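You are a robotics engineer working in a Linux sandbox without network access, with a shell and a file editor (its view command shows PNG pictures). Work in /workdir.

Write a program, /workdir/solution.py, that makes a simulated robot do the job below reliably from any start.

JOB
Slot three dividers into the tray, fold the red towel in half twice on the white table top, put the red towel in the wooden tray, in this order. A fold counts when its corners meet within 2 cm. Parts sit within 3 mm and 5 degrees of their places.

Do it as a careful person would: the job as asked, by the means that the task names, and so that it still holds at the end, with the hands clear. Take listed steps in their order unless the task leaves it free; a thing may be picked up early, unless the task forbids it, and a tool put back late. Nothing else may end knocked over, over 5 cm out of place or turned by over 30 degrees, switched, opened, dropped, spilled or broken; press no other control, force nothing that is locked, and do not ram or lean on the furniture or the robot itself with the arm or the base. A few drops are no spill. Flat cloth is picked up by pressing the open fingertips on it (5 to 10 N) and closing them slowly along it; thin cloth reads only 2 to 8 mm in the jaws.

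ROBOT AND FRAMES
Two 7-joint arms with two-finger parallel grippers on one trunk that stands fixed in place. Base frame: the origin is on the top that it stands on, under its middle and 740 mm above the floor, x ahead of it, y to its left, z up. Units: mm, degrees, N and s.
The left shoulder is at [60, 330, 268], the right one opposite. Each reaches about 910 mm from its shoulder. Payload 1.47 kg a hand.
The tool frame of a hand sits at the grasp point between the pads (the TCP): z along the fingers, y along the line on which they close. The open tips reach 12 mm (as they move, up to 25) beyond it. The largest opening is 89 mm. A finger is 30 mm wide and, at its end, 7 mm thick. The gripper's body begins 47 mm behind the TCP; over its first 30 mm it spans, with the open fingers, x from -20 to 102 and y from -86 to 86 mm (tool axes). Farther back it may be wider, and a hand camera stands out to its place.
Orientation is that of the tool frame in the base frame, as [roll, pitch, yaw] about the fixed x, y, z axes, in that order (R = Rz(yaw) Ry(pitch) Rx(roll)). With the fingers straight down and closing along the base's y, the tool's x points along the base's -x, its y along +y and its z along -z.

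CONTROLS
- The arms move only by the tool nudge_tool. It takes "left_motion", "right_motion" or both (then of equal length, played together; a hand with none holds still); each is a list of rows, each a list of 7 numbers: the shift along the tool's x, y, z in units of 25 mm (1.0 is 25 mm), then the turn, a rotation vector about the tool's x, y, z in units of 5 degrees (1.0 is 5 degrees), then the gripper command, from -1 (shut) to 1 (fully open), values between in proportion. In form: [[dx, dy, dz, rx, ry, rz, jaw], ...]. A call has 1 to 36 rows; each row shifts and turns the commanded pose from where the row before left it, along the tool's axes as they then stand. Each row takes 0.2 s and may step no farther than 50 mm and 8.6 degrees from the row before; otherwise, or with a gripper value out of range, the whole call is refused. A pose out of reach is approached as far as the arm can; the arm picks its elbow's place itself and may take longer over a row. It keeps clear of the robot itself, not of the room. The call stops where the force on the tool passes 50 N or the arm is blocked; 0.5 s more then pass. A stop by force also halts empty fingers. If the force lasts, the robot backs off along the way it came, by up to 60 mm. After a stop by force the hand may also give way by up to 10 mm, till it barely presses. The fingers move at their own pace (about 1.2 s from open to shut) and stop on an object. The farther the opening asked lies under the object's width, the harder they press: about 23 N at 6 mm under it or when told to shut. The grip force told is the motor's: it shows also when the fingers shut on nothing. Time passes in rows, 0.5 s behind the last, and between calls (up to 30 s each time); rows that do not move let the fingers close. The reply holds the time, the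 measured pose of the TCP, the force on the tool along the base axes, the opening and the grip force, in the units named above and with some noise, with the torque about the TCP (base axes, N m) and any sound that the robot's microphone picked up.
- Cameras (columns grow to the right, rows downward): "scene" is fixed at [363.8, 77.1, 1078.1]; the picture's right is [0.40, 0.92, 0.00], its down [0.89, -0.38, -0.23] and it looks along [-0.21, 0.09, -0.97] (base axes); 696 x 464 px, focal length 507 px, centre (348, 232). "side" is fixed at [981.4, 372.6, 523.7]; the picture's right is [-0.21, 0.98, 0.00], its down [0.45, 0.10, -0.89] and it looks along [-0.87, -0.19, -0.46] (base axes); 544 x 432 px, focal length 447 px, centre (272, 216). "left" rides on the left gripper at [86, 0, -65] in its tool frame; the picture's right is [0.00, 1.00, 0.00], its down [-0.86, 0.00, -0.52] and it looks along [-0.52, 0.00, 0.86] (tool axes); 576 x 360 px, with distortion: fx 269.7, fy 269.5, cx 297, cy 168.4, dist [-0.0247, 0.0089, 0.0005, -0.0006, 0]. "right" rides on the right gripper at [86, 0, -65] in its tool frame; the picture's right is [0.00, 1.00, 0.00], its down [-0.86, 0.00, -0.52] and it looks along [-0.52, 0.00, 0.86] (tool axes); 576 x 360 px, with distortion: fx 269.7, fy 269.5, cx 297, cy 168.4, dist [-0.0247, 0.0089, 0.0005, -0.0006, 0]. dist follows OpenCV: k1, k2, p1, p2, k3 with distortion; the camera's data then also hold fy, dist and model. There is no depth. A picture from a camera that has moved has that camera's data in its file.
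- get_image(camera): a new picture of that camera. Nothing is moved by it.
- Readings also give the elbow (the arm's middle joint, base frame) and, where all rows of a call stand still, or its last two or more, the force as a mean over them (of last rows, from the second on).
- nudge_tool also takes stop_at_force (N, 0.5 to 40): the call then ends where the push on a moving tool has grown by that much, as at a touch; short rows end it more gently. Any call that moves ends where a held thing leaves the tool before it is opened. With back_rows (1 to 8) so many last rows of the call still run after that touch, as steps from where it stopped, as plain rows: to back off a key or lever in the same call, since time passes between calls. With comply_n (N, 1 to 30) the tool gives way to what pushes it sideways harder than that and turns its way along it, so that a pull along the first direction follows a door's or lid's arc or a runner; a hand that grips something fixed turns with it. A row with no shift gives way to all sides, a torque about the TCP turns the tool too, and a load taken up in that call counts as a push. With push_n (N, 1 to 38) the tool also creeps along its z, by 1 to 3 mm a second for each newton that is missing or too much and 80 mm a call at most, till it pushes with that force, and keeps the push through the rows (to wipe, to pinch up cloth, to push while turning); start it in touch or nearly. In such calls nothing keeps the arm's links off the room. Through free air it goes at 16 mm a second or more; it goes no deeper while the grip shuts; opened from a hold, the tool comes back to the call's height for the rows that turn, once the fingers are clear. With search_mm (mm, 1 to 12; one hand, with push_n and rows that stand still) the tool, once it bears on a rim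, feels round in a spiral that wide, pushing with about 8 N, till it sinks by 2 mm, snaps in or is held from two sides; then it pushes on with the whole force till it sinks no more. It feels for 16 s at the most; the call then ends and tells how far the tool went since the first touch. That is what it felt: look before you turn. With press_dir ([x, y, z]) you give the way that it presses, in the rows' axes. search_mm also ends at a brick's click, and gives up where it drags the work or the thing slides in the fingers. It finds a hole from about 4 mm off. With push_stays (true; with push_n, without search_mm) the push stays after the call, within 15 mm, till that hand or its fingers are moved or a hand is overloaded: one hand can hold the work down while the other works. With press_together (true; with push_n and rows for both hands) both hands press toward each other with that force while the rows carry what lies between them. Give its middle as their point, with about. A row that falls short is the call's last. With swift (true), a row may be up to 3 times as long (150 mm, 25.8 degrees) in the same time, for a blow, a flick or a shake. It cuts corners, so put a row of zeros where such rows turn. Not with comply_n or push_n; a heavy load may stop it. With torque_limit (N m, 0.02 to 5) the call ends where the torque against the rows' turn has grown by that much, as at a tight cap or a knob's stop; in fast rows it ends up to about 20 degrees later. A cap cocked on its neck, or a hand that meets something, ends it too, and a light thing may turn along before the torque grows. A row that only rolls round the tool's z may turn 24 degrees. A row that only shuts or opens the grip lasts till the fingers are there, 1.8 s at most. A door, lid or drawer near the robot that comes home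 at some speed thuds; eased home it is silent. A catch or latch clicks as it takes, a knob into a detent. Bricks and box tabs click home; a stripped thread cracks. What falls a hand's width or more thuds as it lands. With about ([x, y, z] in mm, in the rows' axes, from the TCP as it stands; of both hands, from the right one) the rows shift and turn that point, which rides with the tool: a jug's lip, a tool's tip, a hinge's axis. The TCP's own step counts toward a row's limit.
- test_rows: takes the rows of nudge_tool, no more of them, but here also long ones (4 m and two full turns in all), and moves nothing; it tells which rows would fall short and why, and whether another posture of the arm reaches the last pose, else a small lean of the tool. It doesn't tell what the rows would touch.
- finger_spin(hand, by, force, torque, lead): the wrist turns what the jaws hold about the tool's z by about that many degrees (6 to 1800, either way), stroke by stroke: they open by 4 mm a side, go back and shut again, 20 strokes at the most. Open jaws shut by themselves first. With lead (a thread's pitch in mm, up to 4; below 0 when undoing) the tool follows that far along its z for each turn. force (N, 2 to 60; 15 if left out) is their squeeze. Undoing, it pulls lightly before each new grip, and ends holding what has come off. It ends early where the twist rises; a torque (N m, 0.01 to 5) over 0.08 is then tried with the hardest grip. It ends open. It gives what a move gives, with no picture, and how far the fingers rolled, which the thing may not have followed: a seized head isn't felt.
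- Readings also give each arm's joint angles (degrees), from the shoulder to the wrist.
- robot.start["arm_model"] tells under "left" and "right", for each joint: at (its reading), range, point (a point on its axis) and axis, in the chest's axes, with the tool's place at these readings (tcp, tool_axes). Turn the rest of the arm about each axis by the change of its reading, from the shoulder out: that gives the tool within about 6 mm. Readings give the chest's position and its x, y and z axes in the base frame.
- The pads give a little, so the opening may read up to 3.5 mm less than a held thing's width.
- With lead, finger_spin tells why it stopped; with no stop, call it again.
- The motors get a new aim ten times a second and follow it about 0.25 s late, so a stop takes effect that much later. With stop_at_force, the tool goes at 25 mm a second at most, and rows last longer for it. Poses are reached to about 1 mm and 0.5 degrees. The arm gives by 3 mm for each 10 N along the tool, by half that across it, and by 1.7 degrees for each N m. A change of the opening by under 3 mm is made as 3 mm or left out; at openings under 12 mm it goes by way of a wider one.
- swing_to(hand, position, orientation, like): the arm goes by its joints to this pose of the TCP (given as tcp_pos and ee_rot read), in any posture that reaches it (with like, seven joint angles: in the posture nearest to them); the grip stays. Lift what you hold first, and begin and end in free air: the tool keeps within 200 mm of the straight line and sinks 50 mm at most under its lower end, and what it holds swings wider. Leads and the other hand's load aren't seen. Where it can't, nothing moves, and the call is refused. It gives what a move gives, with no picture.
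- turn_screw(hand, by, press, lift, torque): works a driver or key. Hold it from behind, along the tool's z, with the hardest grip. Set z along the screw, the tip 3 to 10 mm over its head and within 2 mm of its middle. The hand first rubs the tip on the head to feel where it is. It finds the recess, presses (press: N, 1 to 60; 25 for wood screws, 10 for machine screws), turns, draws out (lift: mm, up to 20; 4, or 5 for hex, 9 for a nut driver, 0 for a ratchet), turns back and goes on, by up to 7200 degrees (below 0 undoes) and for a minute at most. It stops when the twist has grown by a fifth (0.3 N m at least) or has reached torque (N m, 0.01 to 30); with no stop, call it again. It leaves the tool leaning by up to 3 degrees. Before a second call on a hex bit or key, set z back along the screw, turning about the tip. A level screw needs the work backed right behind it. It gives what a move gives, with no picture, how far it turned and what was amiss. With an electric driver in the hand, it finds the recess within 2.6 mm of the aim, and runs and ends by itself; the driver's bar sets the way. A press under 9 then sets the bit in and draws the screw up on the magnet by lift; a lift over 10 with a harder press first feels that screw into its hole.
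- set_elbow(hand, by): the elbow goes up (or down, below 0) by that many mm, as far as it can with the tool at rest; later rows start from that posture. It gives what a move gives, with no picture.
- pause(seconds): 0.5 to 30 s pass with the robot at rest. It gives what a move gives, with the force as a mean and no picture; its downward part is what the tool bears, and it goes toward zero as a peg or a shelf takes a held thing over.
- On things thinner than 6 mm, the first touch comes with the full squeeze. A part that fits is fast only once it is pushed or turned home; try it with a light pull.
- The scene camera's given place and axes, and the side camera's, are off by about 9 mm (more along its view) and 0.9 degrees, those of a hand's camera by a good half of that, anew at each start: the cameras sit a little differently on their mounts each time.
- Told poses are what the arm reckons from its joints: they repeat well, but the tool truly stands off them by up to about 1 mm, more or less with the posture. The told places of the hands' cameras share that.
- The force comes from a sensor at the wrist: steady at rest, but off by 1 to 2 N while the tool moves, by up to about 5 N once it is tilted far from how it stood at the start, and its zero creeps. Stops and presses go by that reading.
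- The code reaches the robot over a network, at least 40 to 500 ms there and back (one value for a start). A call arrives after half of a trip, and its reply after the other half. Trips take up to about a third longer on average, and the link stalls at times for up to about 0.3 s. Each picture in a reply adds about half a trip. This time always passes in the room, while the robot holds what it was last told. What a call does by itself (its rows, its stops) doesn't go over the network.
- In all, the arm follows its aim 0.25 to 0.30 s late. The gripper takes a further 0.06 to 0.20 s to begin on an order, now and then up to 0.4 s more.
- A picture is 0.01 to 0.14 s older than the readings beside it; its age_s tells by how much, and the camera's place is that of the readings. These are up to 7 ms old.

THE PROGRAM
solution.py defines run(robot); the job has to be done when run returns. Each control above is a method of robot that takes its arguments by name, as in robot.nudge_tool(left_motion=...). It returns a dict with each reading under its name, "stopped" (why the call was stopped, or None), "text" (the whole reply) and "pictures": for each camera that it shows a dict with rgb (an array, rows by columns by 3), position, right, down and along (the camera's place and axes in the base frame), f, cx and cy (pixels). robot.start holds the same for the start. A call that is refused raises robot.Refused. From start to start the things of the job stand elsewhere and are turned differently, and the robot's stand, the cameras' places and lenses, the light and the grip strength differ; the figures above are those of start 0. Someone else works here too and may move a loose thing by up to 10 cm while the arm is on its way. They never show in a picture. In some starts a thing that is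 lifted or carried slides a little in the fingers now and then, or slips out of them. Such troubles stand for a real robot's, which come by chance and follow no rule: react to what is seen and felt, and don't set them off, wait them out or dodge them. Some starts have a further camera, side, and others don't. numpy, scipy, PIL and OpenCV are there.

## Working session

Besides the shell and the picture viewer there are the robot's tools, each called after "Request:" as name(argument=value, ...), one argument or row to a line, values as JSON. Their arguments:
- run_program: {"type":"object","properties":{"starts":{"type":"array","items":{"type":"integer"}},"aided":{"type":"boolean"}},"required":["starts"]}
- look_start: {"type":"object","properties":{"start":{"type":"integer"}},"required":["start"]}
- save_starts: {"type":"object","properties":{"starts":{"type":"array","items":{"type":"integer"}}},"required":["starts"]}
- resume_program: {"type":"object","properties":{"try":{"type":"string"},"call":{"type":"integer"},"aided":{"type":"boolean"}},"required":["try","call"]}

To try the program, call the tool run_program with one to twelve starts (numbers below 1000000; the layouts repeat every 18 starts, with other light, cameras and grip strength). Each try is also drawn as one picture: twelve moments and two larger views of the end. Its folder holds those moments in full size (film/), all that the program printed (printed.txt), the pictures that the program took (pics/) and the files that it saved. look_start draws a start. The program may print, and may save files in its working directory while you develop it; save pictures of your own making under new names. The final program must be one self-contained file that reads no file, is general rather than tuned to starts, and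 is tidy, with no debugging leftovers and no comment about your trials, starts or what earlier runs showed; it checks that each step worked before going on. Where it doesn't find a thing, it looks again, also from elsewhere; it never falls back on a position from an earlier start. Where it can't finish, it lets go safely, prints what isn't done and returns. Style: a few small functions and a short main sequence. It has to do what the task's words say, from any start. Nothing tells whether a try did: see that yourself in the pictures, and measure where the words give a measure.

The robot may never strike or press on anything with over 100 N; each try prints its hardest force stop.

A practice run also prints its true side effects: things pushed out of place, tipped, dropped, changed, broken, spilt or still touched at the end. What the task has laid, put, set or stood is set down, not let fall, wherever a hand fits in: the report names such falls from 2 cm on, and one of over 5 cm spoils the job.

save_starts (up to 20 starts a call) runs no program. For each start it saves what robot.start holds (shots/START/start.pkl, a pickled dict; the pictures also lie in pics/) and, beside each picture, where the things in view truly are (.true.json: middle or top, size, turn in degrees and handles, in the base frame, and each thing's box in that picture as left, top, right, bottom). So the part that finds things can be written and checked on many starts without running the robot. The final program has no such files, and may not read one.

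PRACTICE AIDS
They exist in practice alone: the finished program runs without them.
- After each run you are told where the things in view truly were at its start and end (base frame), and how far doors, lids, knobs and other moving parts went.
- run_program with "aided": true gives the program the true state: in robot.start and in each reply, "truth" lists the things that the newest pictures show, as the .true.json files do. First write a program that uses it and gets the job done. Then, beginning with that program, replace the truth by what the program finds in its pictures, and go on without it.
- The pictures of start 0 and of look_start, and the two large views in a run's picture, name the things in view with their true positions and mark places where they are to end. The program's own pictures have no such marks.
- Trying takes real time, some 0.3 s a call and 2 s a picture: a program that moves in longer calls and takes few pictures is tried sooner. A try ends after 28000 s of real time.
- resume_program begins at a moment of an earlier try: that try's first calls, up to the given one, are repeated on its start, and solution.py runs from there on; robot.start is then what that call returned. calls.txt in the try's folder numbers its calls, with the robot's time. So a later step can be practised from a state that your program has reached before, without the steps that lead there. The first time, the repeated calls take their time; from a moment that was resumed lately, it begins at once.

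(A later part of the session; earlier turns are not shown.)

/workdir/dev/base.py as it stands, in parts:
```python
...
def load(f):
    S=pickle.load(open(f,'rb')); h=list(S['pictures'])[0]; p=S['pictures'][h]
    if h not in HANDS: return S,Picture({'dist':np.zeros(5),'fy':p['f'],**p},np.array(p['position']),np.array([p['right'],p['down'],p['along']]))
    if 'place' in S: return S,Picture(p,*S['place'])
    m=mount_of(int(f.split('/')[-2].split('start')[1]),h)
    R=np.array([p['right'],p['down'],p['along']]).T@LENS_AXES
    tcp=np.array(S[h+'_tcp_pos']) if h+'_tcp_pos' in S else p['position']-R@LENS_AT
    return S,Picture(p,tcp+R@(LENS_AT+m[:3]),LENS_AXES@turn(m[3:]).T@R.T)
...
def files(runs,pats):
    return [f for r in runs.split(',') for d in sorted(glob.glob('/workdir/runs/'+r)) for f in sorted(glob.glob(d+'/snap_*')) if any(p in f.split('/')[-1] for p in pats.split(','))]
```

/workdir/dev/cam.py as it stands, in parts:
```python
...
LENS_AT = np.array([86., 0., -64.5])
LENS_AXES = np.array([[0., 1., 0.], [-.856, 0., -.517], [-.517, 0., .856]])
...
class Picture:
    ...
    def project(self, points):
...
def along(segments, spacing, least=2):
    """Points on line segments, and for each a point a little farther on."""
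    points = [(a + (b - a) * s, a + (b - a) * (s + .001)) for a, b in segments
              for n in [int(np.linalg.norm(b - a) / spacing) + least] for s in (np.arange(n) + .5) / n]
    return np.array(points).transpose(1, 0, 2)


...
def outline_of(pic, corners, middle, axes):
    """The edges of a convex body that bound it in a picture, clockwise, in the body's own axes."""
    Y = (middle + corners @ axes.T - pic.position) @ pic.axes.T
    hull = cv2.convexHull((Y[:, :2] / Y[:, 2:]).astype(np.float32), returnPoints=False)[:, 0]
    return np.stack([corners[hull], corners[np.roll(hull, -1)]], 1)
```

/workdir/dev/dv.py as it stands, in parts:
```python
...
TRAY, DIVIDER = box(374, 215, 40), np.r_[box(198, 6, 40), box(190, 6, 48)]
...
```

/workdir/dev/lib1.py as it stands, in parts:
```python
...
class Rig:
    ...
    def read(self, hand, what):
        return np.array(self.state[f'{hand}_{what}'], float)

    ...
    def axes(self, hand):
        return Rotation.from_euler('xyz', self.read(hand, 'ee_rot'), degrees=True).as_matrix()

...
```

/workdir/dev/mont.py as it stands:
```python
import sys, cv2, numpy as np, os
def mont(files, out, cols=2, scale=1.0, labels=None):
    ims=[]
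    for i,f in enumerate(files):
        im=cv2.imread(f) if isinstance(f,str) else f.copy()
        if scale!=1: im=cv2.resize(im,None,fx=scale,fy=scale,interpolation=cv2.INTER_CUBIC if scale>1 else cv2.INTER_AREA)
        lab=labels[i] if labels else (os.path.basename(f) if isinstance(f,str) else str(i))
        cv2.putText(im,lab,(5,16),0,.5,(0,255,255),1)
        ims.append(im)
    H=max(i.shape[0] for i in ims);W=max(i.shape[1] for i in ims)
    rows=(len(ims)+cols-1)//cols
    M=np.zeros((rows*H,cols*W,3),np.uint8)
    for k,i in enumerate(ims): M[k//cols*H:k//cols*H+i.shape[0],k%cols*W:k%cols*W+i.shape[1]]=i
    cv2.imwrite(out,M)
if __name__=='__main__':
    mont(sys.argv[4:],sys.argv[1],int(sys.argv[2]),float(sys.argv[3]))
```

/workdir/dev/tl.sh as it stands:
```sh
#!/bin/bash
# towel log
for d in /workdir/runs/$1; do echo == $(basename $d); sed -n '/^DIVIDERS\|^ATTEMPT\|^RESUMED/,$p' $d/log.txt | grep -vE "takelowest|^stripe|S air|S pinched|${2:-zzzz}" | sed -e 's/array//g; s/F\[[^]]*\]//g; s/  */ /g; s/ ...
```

```bash
cd /workdir; for s in 3 8 13 12; do dev/tl.sh "108_start$s" 'genexpr|^lowest|^tray|^rim|^seated| P |File|raise|\^|Traceback|^ *(try|if|for|take|names|packet,|fold|return|span|height) |^front|^seeming|frontend|take_' 150; done; for s in 17 4; do echo == $s; grep -E "SETBACK|DIVIDERS|S down|S gripped|S handed|S set" runs/108_start$s/log.txt | sed -e 's/F\[[^]]*\]//g; s/  */ /g' | cut -c1-110; done
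```

```text
== 108_start3
DIVIDERS 159.6 92
ATTEMPT 1 159.6 92
 T #18 findtowel c 98 ([[311,133,1],[210,167,1],[68,-6,1],[228,-105,1]],0.3,72.0,'spread',279)
 S heap c 103 | l [220 -60 52 -68 0 0] w0.0  
 S heap c 106 | l [220 -60 43 -68 0 0] w0.0  
 S closed c 111 | l [220 -62 26 -68 1 0] w2.7  
length 438.79
length 514.98
prelook Corner(point=([373. ,255.7]),inward=-165.84,name=2,flaw=0.63,gap=1.51)
 T #38 takecorner c 183 ([[386,41,8],[172,-101,1],[375,255,1],[191,402,56]],0.52,97.0,'spread',506)
corner Corner(point=([386.7,40.7]),inward=164.18,name=0,flaw=0.63,gap=2.82)
 S closed c 188 | l [195 391 75 85 0 0] w1.9 | r [ 355 61 26 -115 0 0] w2.4 
 S taut 406 c 201 | l [350 353 400 85 0 0] w1.9 | r [349 -54 400 -85 0 0] w1.9 
 T #39 takecorner c 210 ([[203,-41,56],[424,172,1],[212,151,3],[207,347,1]],0.42,64.0,'spread',391)
corner Corner(point=None,inward=0,name=0,flaw=inf,gap=0)
length 481.34
length 473.06
 try: f(robot)
 fold_and_stow(rig,tray)
<run_path>.Late

== 108_start8
DIVIDERS 225.7 126
ATTEMPT 1 225.7 126
 T #23 findtowel c 132 ([[270,258,1],[165,260,3],[83,53,1],[297,104,1]],0.28,69.0,'spread',277)
 S heap c 137 | l [220 119 51 -53 0 0] w0.0 | r [ 319 -480 400 0 10 0] w40.0 
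 S heap c 140 | l [220 121 42 -53 0 0] w0.0 | r [ 319 -480 400 0 10 0] w40.0 
 S closed c 145 | l [221 118 28 -53 0 0] w7.6 | r [ 319 -480 400 0 10 0] w40.0 
length 232.47
length 534.41
prelook Corner(point=([370.8,232.1]),inward=-170.55,name=3,flaw=0.98,gap=4.38)
 T #40 takecorner c 209 ([[196,-130,73],[412,63,1],[201,403,3],[368,226,1]],0.53,78.0,'spread',537)
corner Corner(point=([368.7,225.4]),inward=-171.27,name=3,flaw=1.16,gap=2.82)
 S closed c 214 | l [335 211 26 144 0 0] w2.8 | r [ 195 -121 75 -85 0 0] w2.0 
 S taut 358 c 219 | l [350 328 400 85 0 0] w2.8 | r [350 -29 399 -85 0 0] w2.0 
REFUSED right [333.6 210. 155.4 0. 15. 0. ]
SHORT 423.4 right hand out of reach,approached as far as the arm can: row 4 (row 4: the arm would meet the other arm; short by 19.0 mm and 0.0 degrees
 T #41 takecorner c 230 ([[194,-33,1],[217,178,1],[344,307,1],[185,287,41]],0.28,76.0,'spread',371)
corner Corner(point=([334.1,292.2]),inward=-165.55,name=1,flaw=2.61,gap=3.63)
SHORT 425.8 left hand out of reach,approached as far as the arm can: row 1 (row 1: the arm would meet the other arm; short by 9.0 mm and 1.0 degrees)
length 391.85
length 521.95
SETBACK the towel is not in view 518.9 281
 T #54 setback c 282 ([[273,-122,93],[330,39,1],[259,404,121],[242,293,64]],0.22,150.0,'spread',526)
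ATTEMPT 1.1 518.9 282
 try: f(robot)
 fold_and_stow(rig,tray)
<run_path>.Late

== 108_start13
DIVIDERS 168.8 102
ATTEMPT 1 168.8 102
 T #20 findtowel c 108 ([[283,217,1],[199,269,1],[53,121,1],[138,0,1]],0.26,71.0,'spread',275)
 S heap c 113 | l [180 140 52 -58 0 0] w2.1  
length 373.84
length 532.04
prelook Corner(point=([395.6,212.2]),inward=-175.71,name=3,flaw=0.66,gap=5.65)
 T #34 takecorner c 168 ([[196,-128,74],[386,82,1],[198,407,1],[385,208,1]],0.49,87.0,'spread',539)
corner Corner(point=([385.6,207.7]),inward=-172.66,name=3,flaw=0.64,gap=2.82)
 S closed c 173 | l [351 193 26 142 0 0] w4.4 | r [ 195 -121 76 -85 0 0] w1.7 
 S taut 364 c 179 | l [350 331 400 85 0 0] w2.3 | r [349 -32 400 -85 0 0] w1.7 
REFUSED right [333.6 210. 155.4 0. 15. 0. ]
SHORT 344.2 right hand out of reach,approached as far as the arm can: row 4 (row 4: the arm would meet the other arm; short by 10.0 mm and 0.0 degrees
 T #35 takecorner c 190 ([[190,-22,4],[217,193,7],[342,245,7],[186,289,42]],0.29,75.0,'spread',313)
corner Corner(point=([331.2,237.5]),inward=177.09,name=3,flaw=2.17,gap=7.49)
SHORT 346.8 left hand out of reach,approached as far as the arm can: row 1 (row 1: the arm would meet the other arm; short by 19.0 mm and 2.0 degrees)
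length 397.35
length 477.85
length 527.11
SETBACK the towel is not in view 507.9 276
 T #58 setback c 277 ([[261,-127,119],[289,90,1],[261,406,128],[249,145,8]],0.21,139.0,'spread',533)
ATTEMPT 1.1 507.9 277
 try: f(robot)
 fold_and_stow(rig,tray)
<run_path>.Late

== 108_start12
DIVIDERS 178.4 81
ATTEMPT 1 178.4 81
 T #17 findtowel c 87 ([[168,-205,1],[268,-232,1],[390,-51,1],[231,59,1]],0.3,66.0,'spread',293)
 S heap c 92  | r [291 -60 52 50 0 0] w1.9 
length 404.26
length 530.87
prelook Corner(point=([408.2,-79.1]),inward=-175.75,name=1,flaw=0.81,gap=4.39)
 T #34 takecorner c 155 ([[195,127,73],[405,-78,9],[162,-406,16],[399,-201,1]],0.57,81.0,'spread',537)
corner Corner(point=([ 399.7,-202.1]),inward=177.74,name=3,flaw=0.95,gap=2.82)
STOP 350.3 stopped in row 12 (right hand): the held thing left the tool; the commanded pose is now the measured one
 S closed c 161 | l [195 120 74 85 0 0] w1.6 | r [ 365 -190 26 -137 0 0] w2.5 
 S taut 364 c 167 | l [350 32 400 85 0 0] w1.6 | r [ 350 -331 400 -85 0 0] w2.5 
REFUSED left [ 333.6 -210. 155.4 0. 15. 0. ]
SHORT 392.5 left hand out of reach,approached as far as the arm can: row 4 (row 4: the arm would meet the other arm; short by 10.0 mm and 0.0 degrees)
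 T #35 takecorner c 178 ([[215,35,1],[223,-191,10],[381,-273,1],[180,-291,43]],0.32,76.0,'spread',349)
corner Corner(point=([ 348.9,-280.2]),inward=175.31,name=2,flaw=1.86,gap=4.54)
SHORT 395.9 right hand out of reach,approached as far as the arm can: row 1 (row 1: the arm would meet the other arm; short by 19.0 mm and 2.0 degrees
length 396.06
length 459.99
 try: f(robot)
 fold_and_stow(rig,tray)
<run_path>.Late

== 17
 S gripped t 34.2 call 21 | l [ 351 -199 53 -16 0 0] w5.9 | r [ 493 -487 440 -20 0 0] w88.8 
 S down 30.6 lever -0.03 t 49.5 call 29 | l [ 70 584 87 90 -2 0] w5.9 | r [ 493 -487 440 -20 0 0] w88.8 stoppe
 S down 30.7 lever 0.06 t 56.9 call 35 | l [ 69 581 88 91 -4 0] w5.9 | r [ 493 -487 440 -20 0 0] w88.8 stopped
 S down 33.1 lever 0.05 t 64.0 call 41 | l [ 69 580 88 90 -4 0] w5.9 | r [ 493 -487 440 -20 0 0] w88.8 stopped
 S down 27.6 lever -0.01 t 71.5 call 47 | l [ 72 582 85 90 -4 -1] w5.9 | r [ 493 -487 440 -20 0 0] w88.8 stopp
 S down 32.7 lever 0.05 t 78.9 call 53 | l [ 68 586 88 90 -8 0] w5.9 | r [ 493 -487 440 -20 0 0] w88.8 stopped
 S down 31.5 lever -0.17 t 86.1 call 59 | l [ 71 581 86 90 -8 0] w5.9 | r [ 493 -487 440 -20 0 0] w88.8 stoppe
 S down 30.0 lever -0.03 t 93.6 call 65 | l [ 72 588 85 90 -8 0] w5.9 | r [ 493 -487 440 -20 0 0] w88.8 stoppe
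 S down 37.4 lever -0.23 t 100.8 call 71 | l [ 66 590 87 90 -10 1] w5.9 | r [ 493 -487 440 -20 0 0] w88.8 stop
SETBACK a divider did not go into its slot 101.8 72
 S set down t 109.0 call 75 | l [310 551 127 0 0 0] w0.0 | r [ 493 -487 440 -20 0 0] w88.8 stopped in row 15 (
 S gripped t 127.2 call 86 | l [313 552 54 0 0 0] w5.9 | r [ 493 -487 440 -20 0 0] w88.8 
SETBACK a divider was missed 129.1 87
 S gripped t 146.3 call 98 | l [320 554 54 2 0 0] w5.9 | r [ 493 -487 440 -20 0 0] w88.8 
 S down 30.5 lever 0.05 t 155.5 call 104 | l [ 69 589 88 90 -4 0] w5.9 | r [ 493 -487 440 -20 0 0] w88.8 stopp
 S down 30.5 lever 0.01 t 162.8 call 110 | l [ 68 589 89 90 -7 0] w5.9 | r [ 493 -487 440 -20 0 0] w88.8 stopp
 S down 31.4 lever 0.08 t 170.1 call 116 | l [ 68 588 89 89 -8 0] w5.9 | r [ 493 -487 440 -20 0 0] w88.8 stopp
 S down 36.7 lever 0.05 t 177.1 call 122 | l [ 68 587 89 89 -8 1] w5.9 | r [ 493 -487 440 -20 0 0] w88.8 stopp
 S down 35.5 lever -0.04 t 184.2 call 128 | l [ 65 590 93 89 -8 0] w5.9 | r [ 493 -487 440 -20 0 0] w88.8 stop
 S down 36.5 lever 0.02 t 191.3 call 134 | l [ 66 589 94 90 -9 0] w5.9 | r [ 493 -487 440 -20 0 0] w88.8 stopp
 S down 26.7 lever -0.00 t 199.2 call 140 | l [ 68 581 83 91 -9 0] w5.9 | r [ 493 -487 440 -20 0 0] w88.8 stop
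SETBACK a divider slid in the fingers 201.9 143
 S set down t 213.0 call 146 | l [308 554 59 -1 0 0] w5.9 | r [ 493 -487 440 -20 0 0] w88.8 stopped in row 31 
 S gripped t 231.9 call 157 | l [306 553 53 0 0 0] w5.9 | r [ 493 -487 440 -20 0 0] w88.8 
 S down 27.5 lever -0.06 t 241.3 call 163 | l [ 63 585 88 90 -3 -1] w5.9 | r [ 493 -487 440 -20 0 0] w88.8 sto
 S down 27.6 lever -0.11 t 249.1 call 169 | l [ 63 585 88 90 -5 0] w5.9 | r [ 493 -487 440 -20 0 0] w88.8 stop
 S down 20.3 lever -0.11 t 257.1 call 175 | l [ 67 584 77 90 -6 0] w5.9 | r [ 493 -487 440 -20 0 0] w88.8 stop
SETBACK a divider slid in the fingers 259.9 178
 S set down t 268.4 call 181 | l [302 551 106 0 0 0] w5.9 | r [ 493 -487 440 -20 0 0] w88.8 stopped in row 21 
 S gripped t 288.3 call 194 | l [311 552 54 0 1 0] w5.9 | r [ 493 -487 440 -20 0 0] w88.8 
SETBACK a divider slipped 292.3 196
 S gripped t 307.7 call 205 | l [273 576 54 14 0 0] w5.9 | r [ 493 -487 440 -20 0 0] w88.8 
 S down 31.0 lever 0.10 t 316.8 call 211 | l [ 63 585 87 90 0 0] w5.9 | r [ 493 -487 440 -20 0 0] w88.8 stoppe
 S down 25.0 lever 0.01 t 324.6 call 217 | l [ 62 584 83 90 -2 -1] w5.9 | r [ 493 -487 440 -20 0 0] w88.8 stop
 S down 36.5 lever -0.02 t 331.7 call 223 | l [ 64 580 88 91 -8 0] w5.9 | r [ 493 -487 440 -20 0 0] w88.8 stop
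 S down 35.1 lever 0.02 t 339.1 call 229 | l [ 63 582 88 91 -9 0] w5.9 | r [ 492 -487 440 -20 0 0] w88.8 stopp
 S down 30.4 lever -0.06 t 346.7 call 235 | l [ 59 582 83 89 -8 1] w5.9 | r [ 492 -487 440 -20 0 0] w88.8 stop
SETBACK a divider slid in the fingers 349.3 238
 S set down t 360.5 call 241 | l [301 552 56 -1 0 0] w5.9 | r [ 492 -487 440 -20 0 0] w88.8 stopped in row 31 
 S gripped t 380.0 call 252 | l [300 552 54 -1 0 0] w5.9 | r [ 492 -487 440 -20 0 0] w88.8 
 S down 29.5 lever 0.04 t 389.5 call 258 | l [ 61 579 87 91 1 0] w5.9 | r [ 492 -487 440 -20 0 0] w88.8 stoppe
 S down 27.2 lever 0.06 t 397.0 call 264 | l [ 59 578 86 91 -2 0] w5.9 | r [ 492 -487 440 -20 0 0] w88.8 stopp
 S down 30.4 lever 0.09 t 404.5 call 270 | l [ 60 575 87 91 -3 0] w5.9 | r [ 492 -487 440 -20 0 0] w88.8 stopp
 S down 30.4 lever 0.02 t 411.9 call 276 | l [ 60 578 88 91 -3 0] w5.9 | r [ 492 -487 440 -20 0 0] w88.8 stopp
 S down 31.0 lever -0.03 t 419.4 call 282 | l [ 57 576 88 91 -4 0] w5.9 | r [ 492 -487 440 -20 0 0] w88.8 stop
 S down 20.8 lever 0.02 t 427.4 call 288 | l [ 57 578 79 91 -5 0] w5.9 | r [ 492 -487 440 -20 0 0] w88.8 stopp
 S down 37.6 lever 0.39 t 435.0 call 294 | l [ 60 574 86 91 -9 1] w5.9 | r [ 492 -487 440 -20 0 0] w88.8 stopp
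 S down 32.7 lever 0.06 t 442.6 call 300 | l [ 55 575 86 90 -9 0] w5.9 | r [ 492 -487 440 -20 0 0] w88.8 stopp
SETBACK a divider did not go into its slot 443.6 301
 S set down t 454.2 call 304 | l [300 549 54 0 0 0] w5.9 | r [ 492 -487 440 -20 0 0] w88.8 stopped in row 32 (
 S gripped t 473.0 call 315 | l [298 549 54 0 0 0] w5.9 | r [ 492 -487 440 -20 0 0] w88.8 
 S down 28.4 lever -0.01 t 482.3 call 321 | l [ 57 573 87 91 0 0] w5.9 | r [ 492 -487 440 -20 0 0] w88.8 stopp
 S down 29.8 lever 0.04 t 489.8 call 327 | l [ 57 573 88 92 -2 0] w5.9 | r [ 492 -487 440 -20 0 0] w88.8 stopp
 S down 32.0 lever 0.03 t 497.1 call 333 | l [ 56 569 88 92 -3 0] w5.9 | r [ 492 -487 440 -20 0 0] w88.8 stopp
 S down 30.8 lever -0.15 t 504.7 call 339 | l [ 58 572 88 91 -3 0] w5.9 | r [ 492 -487 440 -20 0 0] w88.8 stop
 S down 31.9 lever 0.09 t 511.9 call 345 | l [ 56 570 88 92 -4 0] w5.9 | r [ 492 -487 440 -20 0 0] w88.8 stopp
 S down 30.6 lever 0.00 t 519.5 call 351 | l [ 56 568 88 91 -4 0] w5.9 | r [ 492 -487 440 -20 0 0] w88.8 stopp
 S down 29.3 lever 0.08 t 526.9 call 357 | l [ 59 569 87 92 -5 0] w5.9 | r [ 492 -487 440 -20 0 0] w88.8 stopp
 S down 32.6 lever 0.11 t 534.2 call 363 | l [ 52 571 87 92 -7 0] w5.9 | r [ 492 -487 440 -20 0 0] w88.8 stopp
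SETBACK a divider did not go into its slot 535.2 364
 S set down t 545.6 call 367 | l [298 548 54 1 0 0] w5.9 | r [ 492 -487 440 -20 0 0] w88.8 stopped in row 31 (
 S gripped t 564.3 call 378 | l [297 548 54 1 0 1] w5.9 | r [ 492 -487 440 -20 0 0] w88.8 
 S down 32.1 lever -0.01 t 573.4 call 384 | l [ 56 572 90 92 -4 0] w5.9 | r [ 492 -487 440 -20 0 0] w88.8 stop
 S down 31.2 lever -0.14 t 580.6 call 390 | l [ 56 575 92 92 -8 0] w5.9 | r [ 492 -487 440 -20 0 0] w88.8 stop
 S down 34.8 lever -0.04 t 587.6 call 396 | l [ 53 576 92 92 -8 0] w5.9 | r [ 492 -487 440 -20 0 0] w88.8 stop
 S down -1.6 lever -0.39 t 596.2 call 402 | l [ 61 574 58 92 -9 0] w5.9 | r [ 492 -487 440 -20 0 0] w88.8 
 S gripped t 620.3 call 416 | l [ 340 -238 52 -16 0 1] w5.9 | r [ 492 -487 440 -20 0 0] w88.8 
 S down -4.1 lever -0.17 t 638.6 call 424 | l [ 95 573 52 91 -1 0] w5.9 | r [ 492 -487 440 -20 0 0] w88.8 
 S gripped t 662.6 call 438 | l [ 329 -275 54 -16 0 0] w5.9 | r [ 492 -487 440 -20 0 0] w88.8 
 S down -4.1 lever -0.02 t 680.0 call 446 | l [129 575 56 91 -1 0] w5.9 | r [ 492 -488 440 -20 0 0] w88.8 
DIVIDERS 686.7 451
== 4
 S gripped t 38.6 call 23 | l [492 487 440 20 0 0] w88.8 | r [187 97 54 -3 0 0] w6.0 
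 S down -1.0 lever -0.22 t 53.5 call 30 | l [492 487 440 20 0 0] w88.8 | r [ 325 -581 54 -90 0 0] w6.0 
 S gripped t 76.9 call 44 | l [492 487 440 20 0 0] w88.8 | r [187 136 53 -3 0 0] w6.0 
 S down -0.9 lever 0.02 t 93.2 call 51 | l [492 487 440 20 0 0] w88.8 | r [ 291 -580 53 -90 0 0] w6.0 stopped 
 S gripped t 124.7 call 67 | l [492 487 440 20 0 0] w88.8 | r [191 176 54 -3 0 0] w6.0 
 S down -0.8 lever 0.01 t 142.5 call 75 | l [492 487 440 20 0 0] w88.8 | r [ 256 -581 54 -90 0 0] w6.0 stopped
DIVIDERS 149.6 80
SETBACK two opposite corners were not caught 257.9 139
SETBACK two opposite corners were not caught 344.9 190
SETBACK two opposite corners were not caught 431.6 241
```

```bash
cd /workdir/dev; cat sv.py | head -30; ls ../runs/108_start0 ../runs/108_start13 | grep genexpr
```

```text
# raw snaps: sv.py runs cols pats scale
exec(open('/workdir/dev/base.py').read())
cols=int(sys.argv[2]); sc=float(sys.argv[4]) if len(sys.argv)>4 else 1
ims=[];labs=[]
for f in files(sys.argv[1],sys.argv[3]):
    s,pic=load(f); C=own(s); im=pic.data['rgb'][:,:,::-1]; k=sc*(.78 if 'scene' in f else 1)
    im=cv2.resize(np.clip(im*(200/np.percentile(im,90)),0,255).astype(np.uint8),None,fx=k,fy=k,interpolation=cv2.INTER_AREA)
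    if C is not None:
        for i,(u,v) in enumerate((pic.project(C)*k).clip(-999,2999).astype(int).tolist()):
            cv2.circle(im,(u,v),2,(0,255,0),-1); cv2.putText(im,str(i),(u+5,v),0,.5,(255,0,0),1)
    ims.append(im); labs.append(f.split('/')[-2].split('_start')[1]+' '+f.split('/')[-1][5:-4])
mont(ims,'/workdir/view/a.png',cols,1,labs)
snap_032_left_<genexpr>.pkl
snap_033_right_<genexpr>.pkl
snap_039_left_<genexpr>.pkl
snap_040_right_<genexpr>.pkl
snap_032_left_<genexpr>.pkl
snap_033_right_<genexpr>.pkl
snap_057_left_<genexpr>.pkl
```

```bash
cd /workdir; sed -n '/^DIVIDERS/,$p' runs/108_start4/log.txt | sed -e 's/array//g; s/F\[[^]]*\]//g; s/  */ /g; s/, /,/g' | cut -c1-170 | head -30; grep -E "^tray|^rim|^held|true" runs/108_start17/log.txt | head -24 | cut -c1-200; cat dev/cam.py
```

```text
DIVIDERS 149.6 80
ATTEMPT 1 149.6 80
 T #17 findtowel t 158.5 call 86 ([[170,-180,14],[279,-217,1],[411,-76,1],[257,4,1]],0.23,67.0,'spread',262)
 S heap t 171.9 call 91 | l [319 480 400 0 10 0] w88.8 | r [280 -90 52 47 0 0] w0.8 
 T #18 takelowest t 183.4 call 97 ([[170,-180,14],[278,-218,1],[412,-76,1],[253,12,1]],0.24,66.0,'spread',263)
 T #19 takelowest t 194.5 call 103 ([[170,-180,14],[278,-218,1],[412,-76,1],[253,12,1]],0.24,66.0,'spread',263)
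 T #20 takelowest t 204.6 call 109 ([[170,-180,14],[278,-218,1],[412,-76,1],[253,12,1]],0.24,66.0,'spread',263)
 T #21 takelowest t 216.3 call 115 ([[170,-180,14],[278,-218,1],[412,-76,1],[253,12,1]],0.24,66.0,'spread',263)
 T #22 takelowest t 226.4 call 121 ([[170,-180,14],[278,-218,1],[412,-76,1],[253,12,1]],0.24,66.0,'spread',263)
 T #23 takelowest t 236.8 call 127 ([[170,-180,14],[278,-218,1],[412,-76,1],[253,12,1]],0.24,66.0,'spread',263)
 T #24 takelowest t 247.6 call 133 ([[170,-180,14],[278,-218,1],[412,-76,1],[253,12,1]],0.24,66.0,'spread',263)
 T #25 takelowest t 257.9 call 139 ([[170,-180,14],[278,-218,1],[412,-76,1],[253,12,1]],0.24,66.0,'spread',263)
SETBACK two opposite corners were not caught 257.9 139
 T #26 setback t 257.9 call 140 ([[170,-180,14],[278,-218,1],[412,-76,1],[253,12,1]],0.24,66.0,'spread',263)
ATTEMPT 1.1 257.9 140
 T #27 takelowest t 270.4 call 148 ([[170,-180,14],[278,-218,1],[412,-76,1],[253,12,1]],0.24,66.0,'spread',263)
 T #28 takelowest t 281.2 call 154 ([[170,-180,14],[278,-218,1],[412,-76,1],[253,12,1]],0.24,66.0,'spread',263)
 T #29 takelowest t 291.4 call 160 ([[170,-180,14],[278,-218,1],[412,-76,1],[253,12,1]],0.24,66.0,'spread',263)
 T #30 takelowest t 303.3 call 166 ([[170,-180,14],[278,-218,1],[412,-76,1],[253,12,1]],0.24,66.0,'spread',263)
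 T #31 takelowest t 313.6 call 172 ([[170,-180,14],[278,-218,1],[412,-76,1],[253,12,1]],0.24,66.0,'spread',263)
 T #32 takelowest t 323.8 call 178 ([[170,-180,14],[278,-218,1],[412,-76,1],[253,12,1]],0.24,66.0,'spread',263)
 T #33 takelowest t 334.8 call 184 ([[170,-180,14],[278,-218,1],[412,-76,1],[253,12,1]],0.24,66.0,'spread',263)
 T #34 takelowest t 344.9 call 190 ([[170,-180,14],[278,-218,1],[412,-76,1],[253,12,1]],0.24,66.0,'spread',263)
SETBACK two opposite corners were not caught 344.9 190
 T #35 setback t 344.9 call 191 ([[170,-180,14],[278,-218,1],[412,-76,1],[253,12,1]],0.24,66.0,'spread',263)
ATTEMPT 1.2 344.9 191
 T #36 takelowest t 357.4 call 199 ([[170,-180,14],[278,-218,1],[412,-76,1],[253,12,1]],0.24,66.0,'spread',263)
 T #37 takelowest t 368.3 call 205 ([[170,-180,14],[278,-218,1],[412,-76,1],[253,12,1]],0.24,66.0,'spread',263)
 T #38 takelowest t 378.4 call 211 ([[170,-180,14],[278,-218,1],[412,-76,1],[253,12,1]],0.24,66.0,'spread',263)
 T #39 takelowest t 390.2 call 217 ([[170,-180,14],[278,-218,1],[412,-76,1],[253,12,1]],0.24,66.0,'spread',263)
tray 0.9577623090201932 [221.3 550.6] 0
rim [223.0, 550.83, -0.14] 1.0
tray 0.9554144064608514 [218.8 551.6] 0
rim [220.5, 552.54, -0.07] 0.9849246231155779
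tray 0.899879044427317 [216.5 550.5] 0
rim [220.14, 551.23, 0.01] 0.37606837606837606
   true tray [301.0, -268.0, 30.0] 165.0 0 
   true tray [312.0, -229.0, 30.0] 165.0 0 
   true tray [322.0, -191.0, 30.0] 165.0 0 
tray 0.6401758919375121 [220.1 555.2] 0
rim [217.86, 552.16, 0.49] 0.36298932384341637
held [-30.8   0.3  27.9] [ 0.1  2.6 -0.1] 0.6586826347305389 place [ 70.4 550.9  30. ]
   true tray [72.0, 555.0, 170.0] -90.0 12 [-30.4   0.2  25.1]
   true wood [222.0, 550.0, 20.0] 90.0 0 [-60.6 150.2 172.1]
tray 0.6383144203776998 [219.9 554.2] 0
rim [217.24, 550.62, 0.89] 0.38652482269503546
held [-30.6   0.3  29.4] [ 0.3  4.3 -0.1] 0.6176470588235294 place [ 69.8 548.3  30. ]
   true tray [71.0, 555.0, 170.0] -89.0 14 [-30.7   0.5  25.6]
   true wood [222.0, 549.0, 20.0] 90.0 0 [-63.4 151.5 172.2]
tray 0.6418746675065214 [221.2 550.6] 0
rim [217.16, 551.03, 0.79] 0.40425531914893614
held [-30.3   0.3  26.6] [-0.   3.7 -0.2] 0.6144578313253012 place [ 69.7 549.   30. ]
   true tray [70.0, 553.0, 169.0] -89.0 14 [-30.5   0.5  26.4]
   true wood [222.0, 549.0, 20.0] 90.0 0 [-63.1 151.9 172.5]


# ---------------------------------------------------------------- cameras
LENS_AT = np.array([86., 0., -64.5])
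LENS_AXES = np.array([[0., 1., 0.], [-.856, 0., -.517], [-.517, 0., .856]])
FINGER = np.array([[[-12.6, 43.67, -20], [-12.6, 43.67, 6]], [[-10, 43.73, 11.2], [10, 43.55, 10.92]],
                   [[16.8, 46.9, 10.5], [16.8, 48.9, 10.55]], [[17.5, 50.3, 7], [17.5, 50.3, 0]],
                   [[10, 56.8, -9], [10, 56.9, -18]]])       # outline of an open finger as its camera sees it


def turn(rotvec):
    return Rotation.from_rotvec(rotvec, degrees=True).as_matrix()


class Picture:
    def __init__(self, data, position, axes):
        self.data, self.position, self.axes = data, position, axes

    @cached_property
    def gray(self):
        return cv2.GaussianBlur(self.data['rgb'].astype(np.float32).mean(2), (0, 0), .6)

    @cached_property
    def colour(self):
        """Per pixel: log brightness, redness and yellowness, all zero on the white table."""
        L = np.log(cv2.GaussianBlur(self.data['rgb'].astype(np.float32), (0, 0), .7) + 4)
        light, red, yellow = L.mean(2), L[..., 0] - L[..., 1], L[..., 1] - L[..., 2]
        white = light > np.percentile(light, 80)
        return [c - np.median(c[white]) for c in (light, red, yellow)]

    @cached_property
    def pale(self):
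        """Per pixel: about 1 on the dividers' pale wood and 0 on all else."""
        light, red, yellow = self.colour
        return np.maximum((yellow - 1.5 * red) * np.exp(light) / .15, -.2)

    @cached_property
    def brown(self):
        light, red, _ = self.colour
        return np.float32((light < -.45) & (np.abs(cv2.blur(red, (3, 3)) - .36) < .24))

    def project(self, points):
        d = self.data
        Y = (points - self.position) @ self.axes.T
        x, y = (Y[..., i] / np.maximum(Y[..., 2], 1e-3) for i in (0, 1))
        k1, k2, p1, p2, _ = d['dist']
        r2 = np.minimum(x * x + y * y, 4)
        g = 1 + r2 * (k1 + r2 * k2)
        return np.stack([d['f'] * (x * g + 2 * p1 * x * y + p2 * (r2 + 2 * x * x)) + d['cx'],
                         d['fy'] * (y * g + p1 * (r2 + 2 * y * y) + 2 * p2 * x * y) + d['cy']], -1)

    def rays(self, pixels):
        d = self.data
        K = np.array([[d['f'], 0, d['cx']], [0, d['fy'], d['cy']], [0, 0, 1]])
        flat = cv2.undistortPoints(np.array(pixels, float).reshape(-1, 1, 2), K, np.array(d['dist'], float))[:, 0]
        rays = np.c_[flat, np.ones(len(flat))] @ self.axes
        return rays / np.linalg.norm(rays, axis=1, keepdims=True)

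    def hit(self, pixels, z):
        """Points at height z that these pixels show."""
        rays = self.rays(pixels)
        return self.position + rays * ((z - self.position[2]) / rays[:, 2:])


def meeting(origins, rays):
    """The point nearest to some rays, and its mean distance from them."""
    across = [np.eye(3) - np.outer(ray, ray) for ray in rays]
    point = np.linalg.solve(sum(across), sum(A @ origin for A, origin in zip(across, origins)))
    return point, np.mean([np.linalg.norm(A @ (point - origin)) for A, origin in zip(across, origins)])


def pick(image, pixels):
    """Values of an image at pixel places; NaN outside of it."""
    flat = pixels.reshape(-1, 2).T[::-1]
    return map_coordinates(image, flat, order=1, cval=np.nan).reshape(pixels.shape[:-1])


def along(segments, spacing, least=2):
    """Points on line segments, and for each a point a little farther on."""
    points = [(a + (b - a) * s, a + (b - a) * (s + .001)) for a, b in segments
              for n in [int(np.linalg.norm(b - a) / spacing) + least] for s in (np.arange(n) + .5) / n]
    return np.array(points).transpose(1, 0, 2)


def normals(pixels, onward):
    t = onward - pixels
    return t[:, ::-1] * [1, -1] / np.linalg.norm(t, axis=1, keepdims=True)


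def steepest(image, pixels, normal, reach):
    """Places near `pixels` where the image rises most steeply along `normal`, and that slope."""
    s = np.arange(-reach - .5, reach + .6, .25)
    profile = pick(image, pixels[:, None] + normal[:, None] * s[:, None])
    slope = gaussian_filter1d(np.nan_to_num(np.gradient(profile, .25, axis=1)), 2.5, axis=1)
    k, i = slope[:, 1:-1].argmax(1) + 1, np.arange(len(pixels))
    a, b, c = slope[i, k - 1], slope[i, k], slope[i, k + 1]
    offset = s[k] + .25 * np.clip((a - c) / np.minimum(2 * (a - 2 * b + c), -1e-9), -1, 1)
    return pixels + normal * offset[:, None], b * np.isfinite(profile).all(1)


def fit_edges(views, guess, reaches, prior, least):
    """Fit parameters so that model edges lie on rising edges of images; gives them and the share of edge found.

    `views` lists (image, model); model(q) gives pixels on the edges and pixels a little farther on, clockwise.
    """
    q = np.array(guess, float)
    for reach in reaches:
        found = []
        for image, model in views:
            pixels, onward = model(q)
            normal = normals(pixels, onward)
            found.append((model, normal, *steepest(image, pixels, normal, reach)))

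        def miss(p):
            return np.concatenate([((model(p)[0] - seen) * normal).sum(1) * (slope > least)
                                   for model, normal, seen, slope in found] + [(p - guess) * prior])

        fit = least_squares(miss, q, loss='cauchy', f_scale=reach / 6, diff_step=1e-5, max_nfev=30)
        q = fit.x
    slopes = np.concatenate([f[3] for f in found])
    return q, np.sum((slopes > least) & (np.abs(fit.fun[:len(slopes)]) < .8)) / max(1, np.sum(slopes != 0))


def find_mount(shots):
    """Shift and turn of a hand camera on its mount, from pictures of its own open fingers."""
    outline = along(np.r_[FINGER, FINGER[:, ::-1] * [1, -1, 1]], 1.2)

    def model(m):
        return Picture(shots[0], LENS_AT + m[:3], LENS_AXES @ turn(m[3:]).T).project(outline)

    images = [Picture(shot, None, None).gray for shot in shots]
    light, normal = np.log(np.max(images, axis=0) + 5), normals(*model(np.zeros(6)))

    def contrast(m):
        pixels = model(m)[0]
        return np.nansum(np.minimum(pick(light, pixels + 4 * normal) - pick(light, pixels - 4 * normal), .4))

    shifts = product(range(-14, 15, 2), range(-14, 15, 2), range(-12, 13, 4))
    guess = max((np.r_[LENS_AXES.T @ shift, 0, 0, 0] for shift in shifts), key=contrast)
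    return fit_edges([(image, model) for image in images], guess, (7, 4, 2.5), [0, 0, 0, .6, .6, .6], 3)


def box(*size):
    return np.array(list(product((-.5, .5), repeat=3))) * size


def outline_of(pic, corners, middle, axes):
    """The edges of a convex body that bound it in a picture, clockwise, in the body's own axes."""
    Y = (middle + corners @ axes.T - pic.position) @ pic.axes.T
    hull = cv2.convexHull((Y[:, :2] / Y[:, 2:]).astype(np.float32), returnPoints=False)[:, 0]
    return np.stack([corners[hull], corners[np.roll(hull, -1)]], 1)
```

```bash
cd /workdir; cat dev/dv.py
```

```text
# ---------------------------------------------------------------- seeing the tray and the dividers
TRAY, DIVIDER = box(374, 215, 40), np.r_[box(198, 6, 40), box(190, 6, 48)]
SLOTS = (147.5, 112.5, 77.5)                          # from the tray's middle
Tray = namedtuple('Tray', 'middle heading')           # the heading leads toward the slots
Divider = namedtuple('Divider', 'middle axes share')  # axes: length, thickness and height, as of a tool that holds its faces
Hold = namedtuple('Hold', 'hand offset pitch by_edges')


def best_patch(pic, image, z, spot, reach, sizes, pull=0.):
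    """Contrast, middle, heading and width of the level rectangle that stands out most; `pull` favours one through `spot`."""
    s = np.arange(-reach, reach + 1, 2.)
    plan = np.float32(np.nan_to_num(pick(image, pic.project(lifted(spot + grid(s, s), z))), nan=.3))
    found = []
    for heading in range(-90, 90, 2):
        turned = cv2.warpAffine(plan, cv2.getRotationMatrix2D((reach / 2, reach / 2), -heading, 1), plan.shape)
        for size in sizes:
            cells = np.int32(size)[::-1] // 4 * 2 + 1
            inner, outer = (cv2.boxFilter(turned, -1, n, normalize=False) for n in (cells, cells + 10))
            contrast = inner / cells.prod() - (outer - inner) / ((cells + 10).prod() - cells.prod())
            i, j = np.unravel_index(np.argmax(contrast - pull * np.abs(s)), plan.shape)
            found.append((contrast[i, j] - pull * abs(s[j]), contrast[i, j], spot + quadrant(heading) @ s[[i, j]], heading, size[1]))
    return max(found, key=lambda patch: patch[0])[1:]


def see_tray(pic, known=None):
    """The tray in a picture, or None. Its slots lie at the end with the pale ribs, or at the same end as known."""
    spot = known.middle if known else pic.hit([[297, 168]], 40)[0, :2]
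    contrast, middle, heading, _ = best_patch(pic, pic.brown, 40, spot, 380 if known else 520, [(376, 216)])
    log('tray', contrast, middle, heading) #D
    if contrast < .4:
        return None
    outline = along(outline_of(pic, TRAY, np.r_[middle, 20], turn([0, 0, heading])), 3)

    def model(q):
        return pic.project(np.r_[q[:2], 20] + outline @ turn([0, 0, q[2]]).T)

    q, _ = fit_edges([(-cv2.blur(pic.brown, (3, 3)), model)], np.r_[middle, heading], (14, 5), .05, .1)
    q, share = fit_edges([(pic.gray, model)], q, (3, 1.5), .05, 4)
    log('rim', np.round(q, 2).tolist(), share) #D
    if known:
        return Tray(q[:2], heading_near(q[2], known.heading))
    ribs = grid(np.arange(66, 160, 2), [-95, -92, 92, 95])
    lights = [pick(pic.colour[0], pic.project(lifted(q[:2] + ribs @ quadrant(q[2] + end).T, 38))) for end in (0, 180)]
    ripples = [np.nan_to_num(np.diff(light, axis=0)).std() for light in lights]
    log('ribs', ripples) #D
    return Tray(q[:2], q[2] + 180 * np.argmax(ripples))


def fit_divider(pics, middle, axes, reaches, prior, shine=0.):
    """Refine a divider's place on its outline; `prior` holds back its shift, its turn and how much thicker it may look.

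    `shine` lets brightness count beside colour, for a dark background.
    """
    def model(pic):
        outline = along(outline_of(pic, DIVIDER, middle, axes), 3, 5)
        return lambda q: pic.project(middle + (q[:3] + outline * [1, 1 + q[6] / 6, 1] @ turn(q[3:6]).T) @ axes.T)

    images = [-np.minimum(pic.pale, 1 if not shine else .7) - shine * pic.gray / np.percentile(pic.gray, 90) for pic in pics]
    for reach in reaches:
        q, share = fit_edges(list(zip(images, map(model, pics))), np.zeros(7), [reach], np.array(prior), .08)
        middle, axes = middle + axes @ q[:3], axes @ turn(q[3:6])
    return Divider(middle, axes, share)


def in_slot(tray, slot):
    """A divider as it sits in a slot, its length pointing away from the robot."""
    heading = heading_near(tray.heading + 90, 90 * np.sign(tray.middle[1]))
    return Divider(np.r_[tray.middle + slot * unit(tray.heading), 30], attitude(heading), 1.)


def is_seated(pic, place):
    """Whether a divider's top edge shows all along a slot, and no farther."""
    x = np.arange(-106, 107.)
    top = pick(pic.pale, pic.project(place.middle + lifted(grid(x, np.arange(-3, 4)), -24) @ place.axes.T)).max(1) > .2
    log('seated', top[np.abs(x) < 92].mean(), x[top].min(initial=0), x[top].max(initial=0)) #D
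    return top[np.abs(x) < 92].mean() > .9 and top[np.abs(x) > 101].sum() < 3


def spot_divider(pic, spot, reach, seated, pull=0.):
    """Rough middle, heading and width of a divider that isn't one of the seated ones, or None."""
    image = np.clip(pic.pale / .6, 0, 1)
    for middle, axes, _ in seated:
        cv2.fillConvexPoly(image, cv2.convexHull(np.int32(pic.project(middle + box(204, 12, 52) @ axes.T))), 0)
    contrast, *patch = best_patch(pic, image, 30, spot, reach, ((214, 7), (214, 20), (200, 34), (182, 44)), pull)
    log('spot', contrast, *patch) #D
    return patch if contrast > .35 else None


def held_divider(pic, tcp, axes, hold):
    """The divider in the fingers, from its edges and the front end that the hand's own camera sees."""
    x, axes = np.arange(10, 88, .5), axes @ turn([0, -hold.pitch, 0])
    middle, bottom = (20, 23) if hold.by_edges else (25, 49)
    strip = pick(pic.pale, pic.project(tcp + lifted(grid(x, [-1, 0, 1]), bottom) @ axes.T)).mean(1)
    end = x[np.argmax(np.cumsum(np.clip(np.nan_to_num(strip), 0, .6) - .25))]
    return fit_divider([pic], tcp + axes @ [end - 99, 0, middle], axes @ turn([90 * hold.by_edges, 0, 0]), (8, 4, 2), [.02, .1, .1, 1, .1, .1, 30], 2)
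```

```bash
cd /workdir/dev; cat base.py; python3 - <<'E'
import pickle,glob
for f in sorted(glob.glob('/workdir/runs/108_start4/snap_0[1-4]*'))[6:30:3]:
    s=pickle.load(open(f,'rb')); print(f[-30:], s['right_gripper_width'], s['right_grasp_force'], s['left_gripper_width'])
E
python sv.py '108_start17' 2 '001_,002_,003_,005_' 1.4
```

```text
import sys,pickle,glob,time,os
sys.path.insert(0,'/workdir/dev')
exec(''.join(open(f'/workdir/dev/{n}.py').read() for n in ('lib1','cam','tv','dv')))
LOG=[]
def log(*a): LOG.append(' '.join(map(str,a)))
from mont import mont
np.set_printoptions(precision=1,suppress=True,linewidth=200)
_M={}
def mount_of(st,h):
    if (st,h) not in _M: _M[st,h]=find_mount([pickle.load(open(f'/workdir/shots/{st}/start.pkl','rb'))['pictures'][h]])[0]
    return _M[st,h]
def load(f):
    S=pickle.load(open(f,'rb')); h=list(S['pictures'])[0]; p=S['pictures'][h]
    if h not in HANDS: return S,Picture({'dist':np.zeros(5),'fy':p['f'],**p},np.array(p['position']),np.array([p['right'],p['down'],p['along']]))
    if 'place' in S: return S,Picture(p,*S['place'])
    m=mount_of(int(f.split('/')[-2].split('start')[1]),h)
    R=np.array([p['right'],p['down'],p['along']]).T@LENS_AXES
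    tcp=np.array(S[h+'_tcp_pos']) if h+'_tcp_pos' in S else p['position']-R@LENS_AT
    return S,Picture(p,tcp+R@(LENS_AT+m[:3]),LENS_AXES@turn(m[3:]).T@R.T)
def own(S):
    T=[t for t in S.get('truth',[]) if t['name']=='red towel']
    return np.array(T[0]['own_corners']) if T else None
def ortho(pic,c,S,res=1.,z=2.,ang=0):
    s=np.arange(-S/2,S/2,res); g=grid(s,s)@turn([0,0,ang])[:2,:2].T
    uv=pic.project(lifted(g+c[:2],z)).astype(np.float32); rgb=pic.data['rgb']
    return np.clip(cv2.remap(np.ascontiguousarray(rgb[:,:,::-1]),uv[...,0],uv[...,1],cv2.INTER_LINEAR)*(210/np.percentile(rgb,90)),0,255).astype(np.uint8)
def files(runs,pats):
    return [f for r in runs.split(',') for d in sorted(glob.glob('/workdir/runs/'+r)) for f in sorted(glob.glob(d+'/snap_*')) if any(p in f.split('/')[-1] for p in pats.split(','))]
snap_016_right_inspecttray.pkl 88.8 0.1 88.8
4/snap_019_left_takelowest.pkl 0.8 0.1 88.8
4/snap_022_left_takelowest.pkl 0.8 0.1 88.8
4/snap_025_left_takelowest.pkl 0.8 0.1 88.8
4/snap_028_left_takelowest.pkl 0.8 0.1 88.8
4/snap_031_left_takelowest.pkl 0.8 0.0 88.8
4/snap_034_left_takelowest.pkl 0.8 0.0 88.8
4/snap_037_left_takelowest.pkl 0.8 0.1 88.8
```

View /workdir/view/a.png

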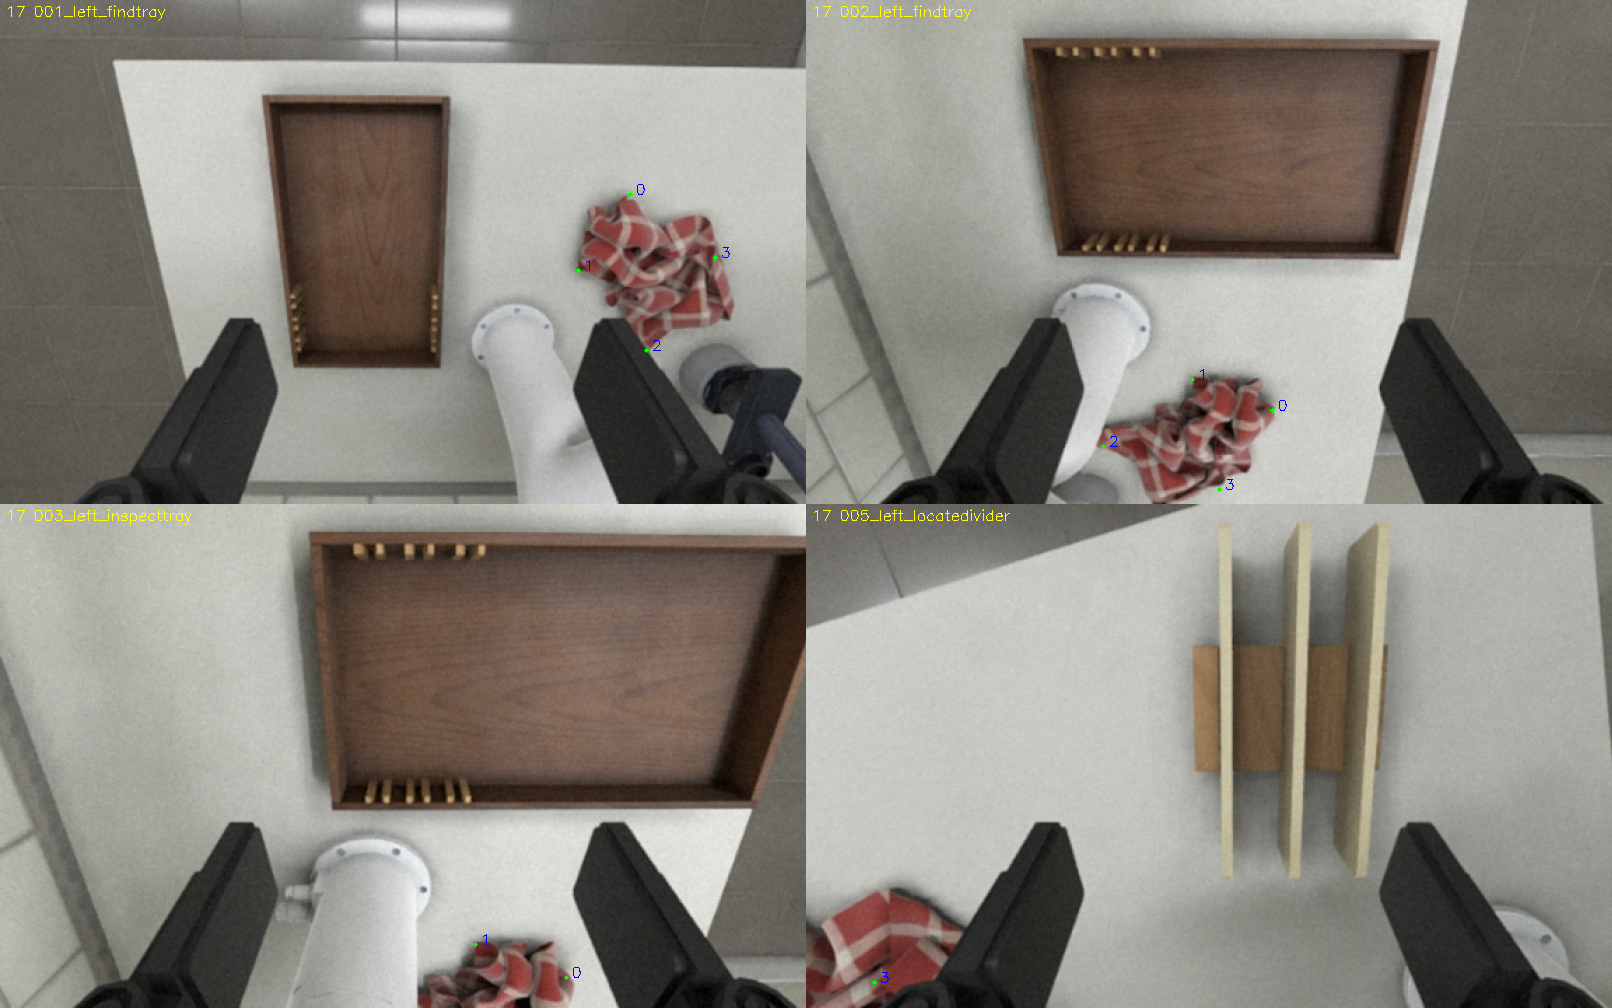

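```bash
cd /workdir/dev; grep -E "^rim" ../runs/104_start17/log.txt | head -8; for s in 0 3 8 9 13 17 1 2 4 5 12 16; do echo $s $(grep -E "^rim" ../runs/108_start$s/log.txt | head -9 | awk '{printf "%.2f ",$NF}') '|' $(grep -c "S down" ../runs/108_start$s/log.txt); done; cat > t30.py <<'E'
exec(open('/workdir/dev/base.py').read())
ims=[]
for f in files('104_start17','003_,006_')+files('108_start17','003_,006_'):
    S,pic=load(f); h=list(S['pictures'])[0]
    tool=Rotation.from_euler('xyz',S[h+'_ee_rot'],degrees=True).as_matrix()
    print(f[-40:], S['t'], pic.data.get('age_s'), tool.T@(pic.position-S[h+'_tcp_pos'])-LENS_AT, Rotation.from_matrix(tool.T@pic.axes.T@LENS_AXES).as_rotvec(degrees=True).round(2).tolist())
    im=cv2.resize(pic.data['rgb'][:,:,::-1],None,fx=1.5,fy=1.5,interpolation=cv2.INTER_CUBIC)
    o=along(outline_of(pic,TRAY,np.r_[222,550,20],np.eye(3)),8)[0]
    for u,v in pic.project(np.r_[222,550,20]+o): cv2.circle(im,(int((u+.5)*1.5),int((v+.5)*1.5)),1,(0,255,0),-1)
    ims.append(im)
mont(ims,'/workdir/view/a.png',2,1,['']*4)
E
python t30.py
```

```text
rim [222.82, 550.91, -0.14] 1.0
rim [220.36, 552.34, -0.02] 0.964824120603015
rim [220.32, 551.11, -0.02] 0.38
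rim [220.63, 551.38, 0.0] 0.3728813559322034
rim [220.58, 551.52, -0.05] 0.5
rim [217.49, 552.39, 0.38] 0.43462897526501765
rim [216.72, 551.9, 0.4] 0.3914590747330961
rim [216.53, 551.65, 0.59] 0.45390070921985815
0 1.00 1.00 0.75 0.64 0.67 0.79 0.66 0.74 0.73 | 5
3 0.99 0.89 0.61 0.64 0.69 0.75 0.65 0.69 0.70 | 5
8 1.00 0.94 0.61 0.48 0.68 0.56 0.66 0.58 0.52 | 3
9 1.00 0.96 0.65 0.62 0.59 0.75 0.65 0.74 0.67 | 3
13 1.00 0.93 0.59 0.46 0.61 0.51 0.72 0.67 0.61 | 7
17 1.00 0.98 0.38 0.36 0.39 0.40 0.32 0.41 0.33 | 45
1 0.64 0.97 0.37 0.44 0.39 0.44 0.48 0.39 0.50 | 6
2 0.68 1.00 0.75 0.64 0.76 0.81 0.74 0.72 0.70 | 3
4 0.80 1.00 0.72 0.63 0.73 0.60 0.69 0.75 0.69 | 3
5 0.77 1.00 0.75 0.65 0.67 0.76 0.77 0.75 0.73 | 4
12 0.76 0.97 0.71 0.68 0.72 0.80 0.71 0.75 0.68 | 3
16 0.68 1.00 0.70 0.53 0.74 0.75 0.74 0.67 0.74 | 3
04_start17/snap_003_left_inspecttray.pkl 18.6 0.016 [-1.8 -3.8  3.2] [-0.28, 0.25, -0.32]
04_start17/snap_006_left_inspecttray.pkl 49.4 0.032 [-1.7 -3.5  3.3] [-0.14, 0.18, -0.26]
08_start17/snap_003_left_inspecttray.pkl 18.9 0.024 [-1.8 -3.8  3.2] [-0.24, 0.22, -0.36]
_start17/snap_006_left_insertdivider.pkl 44.7 0.031 [-1.8 -3.8  3.2] [-0.27, 0.23, -0.32]
```

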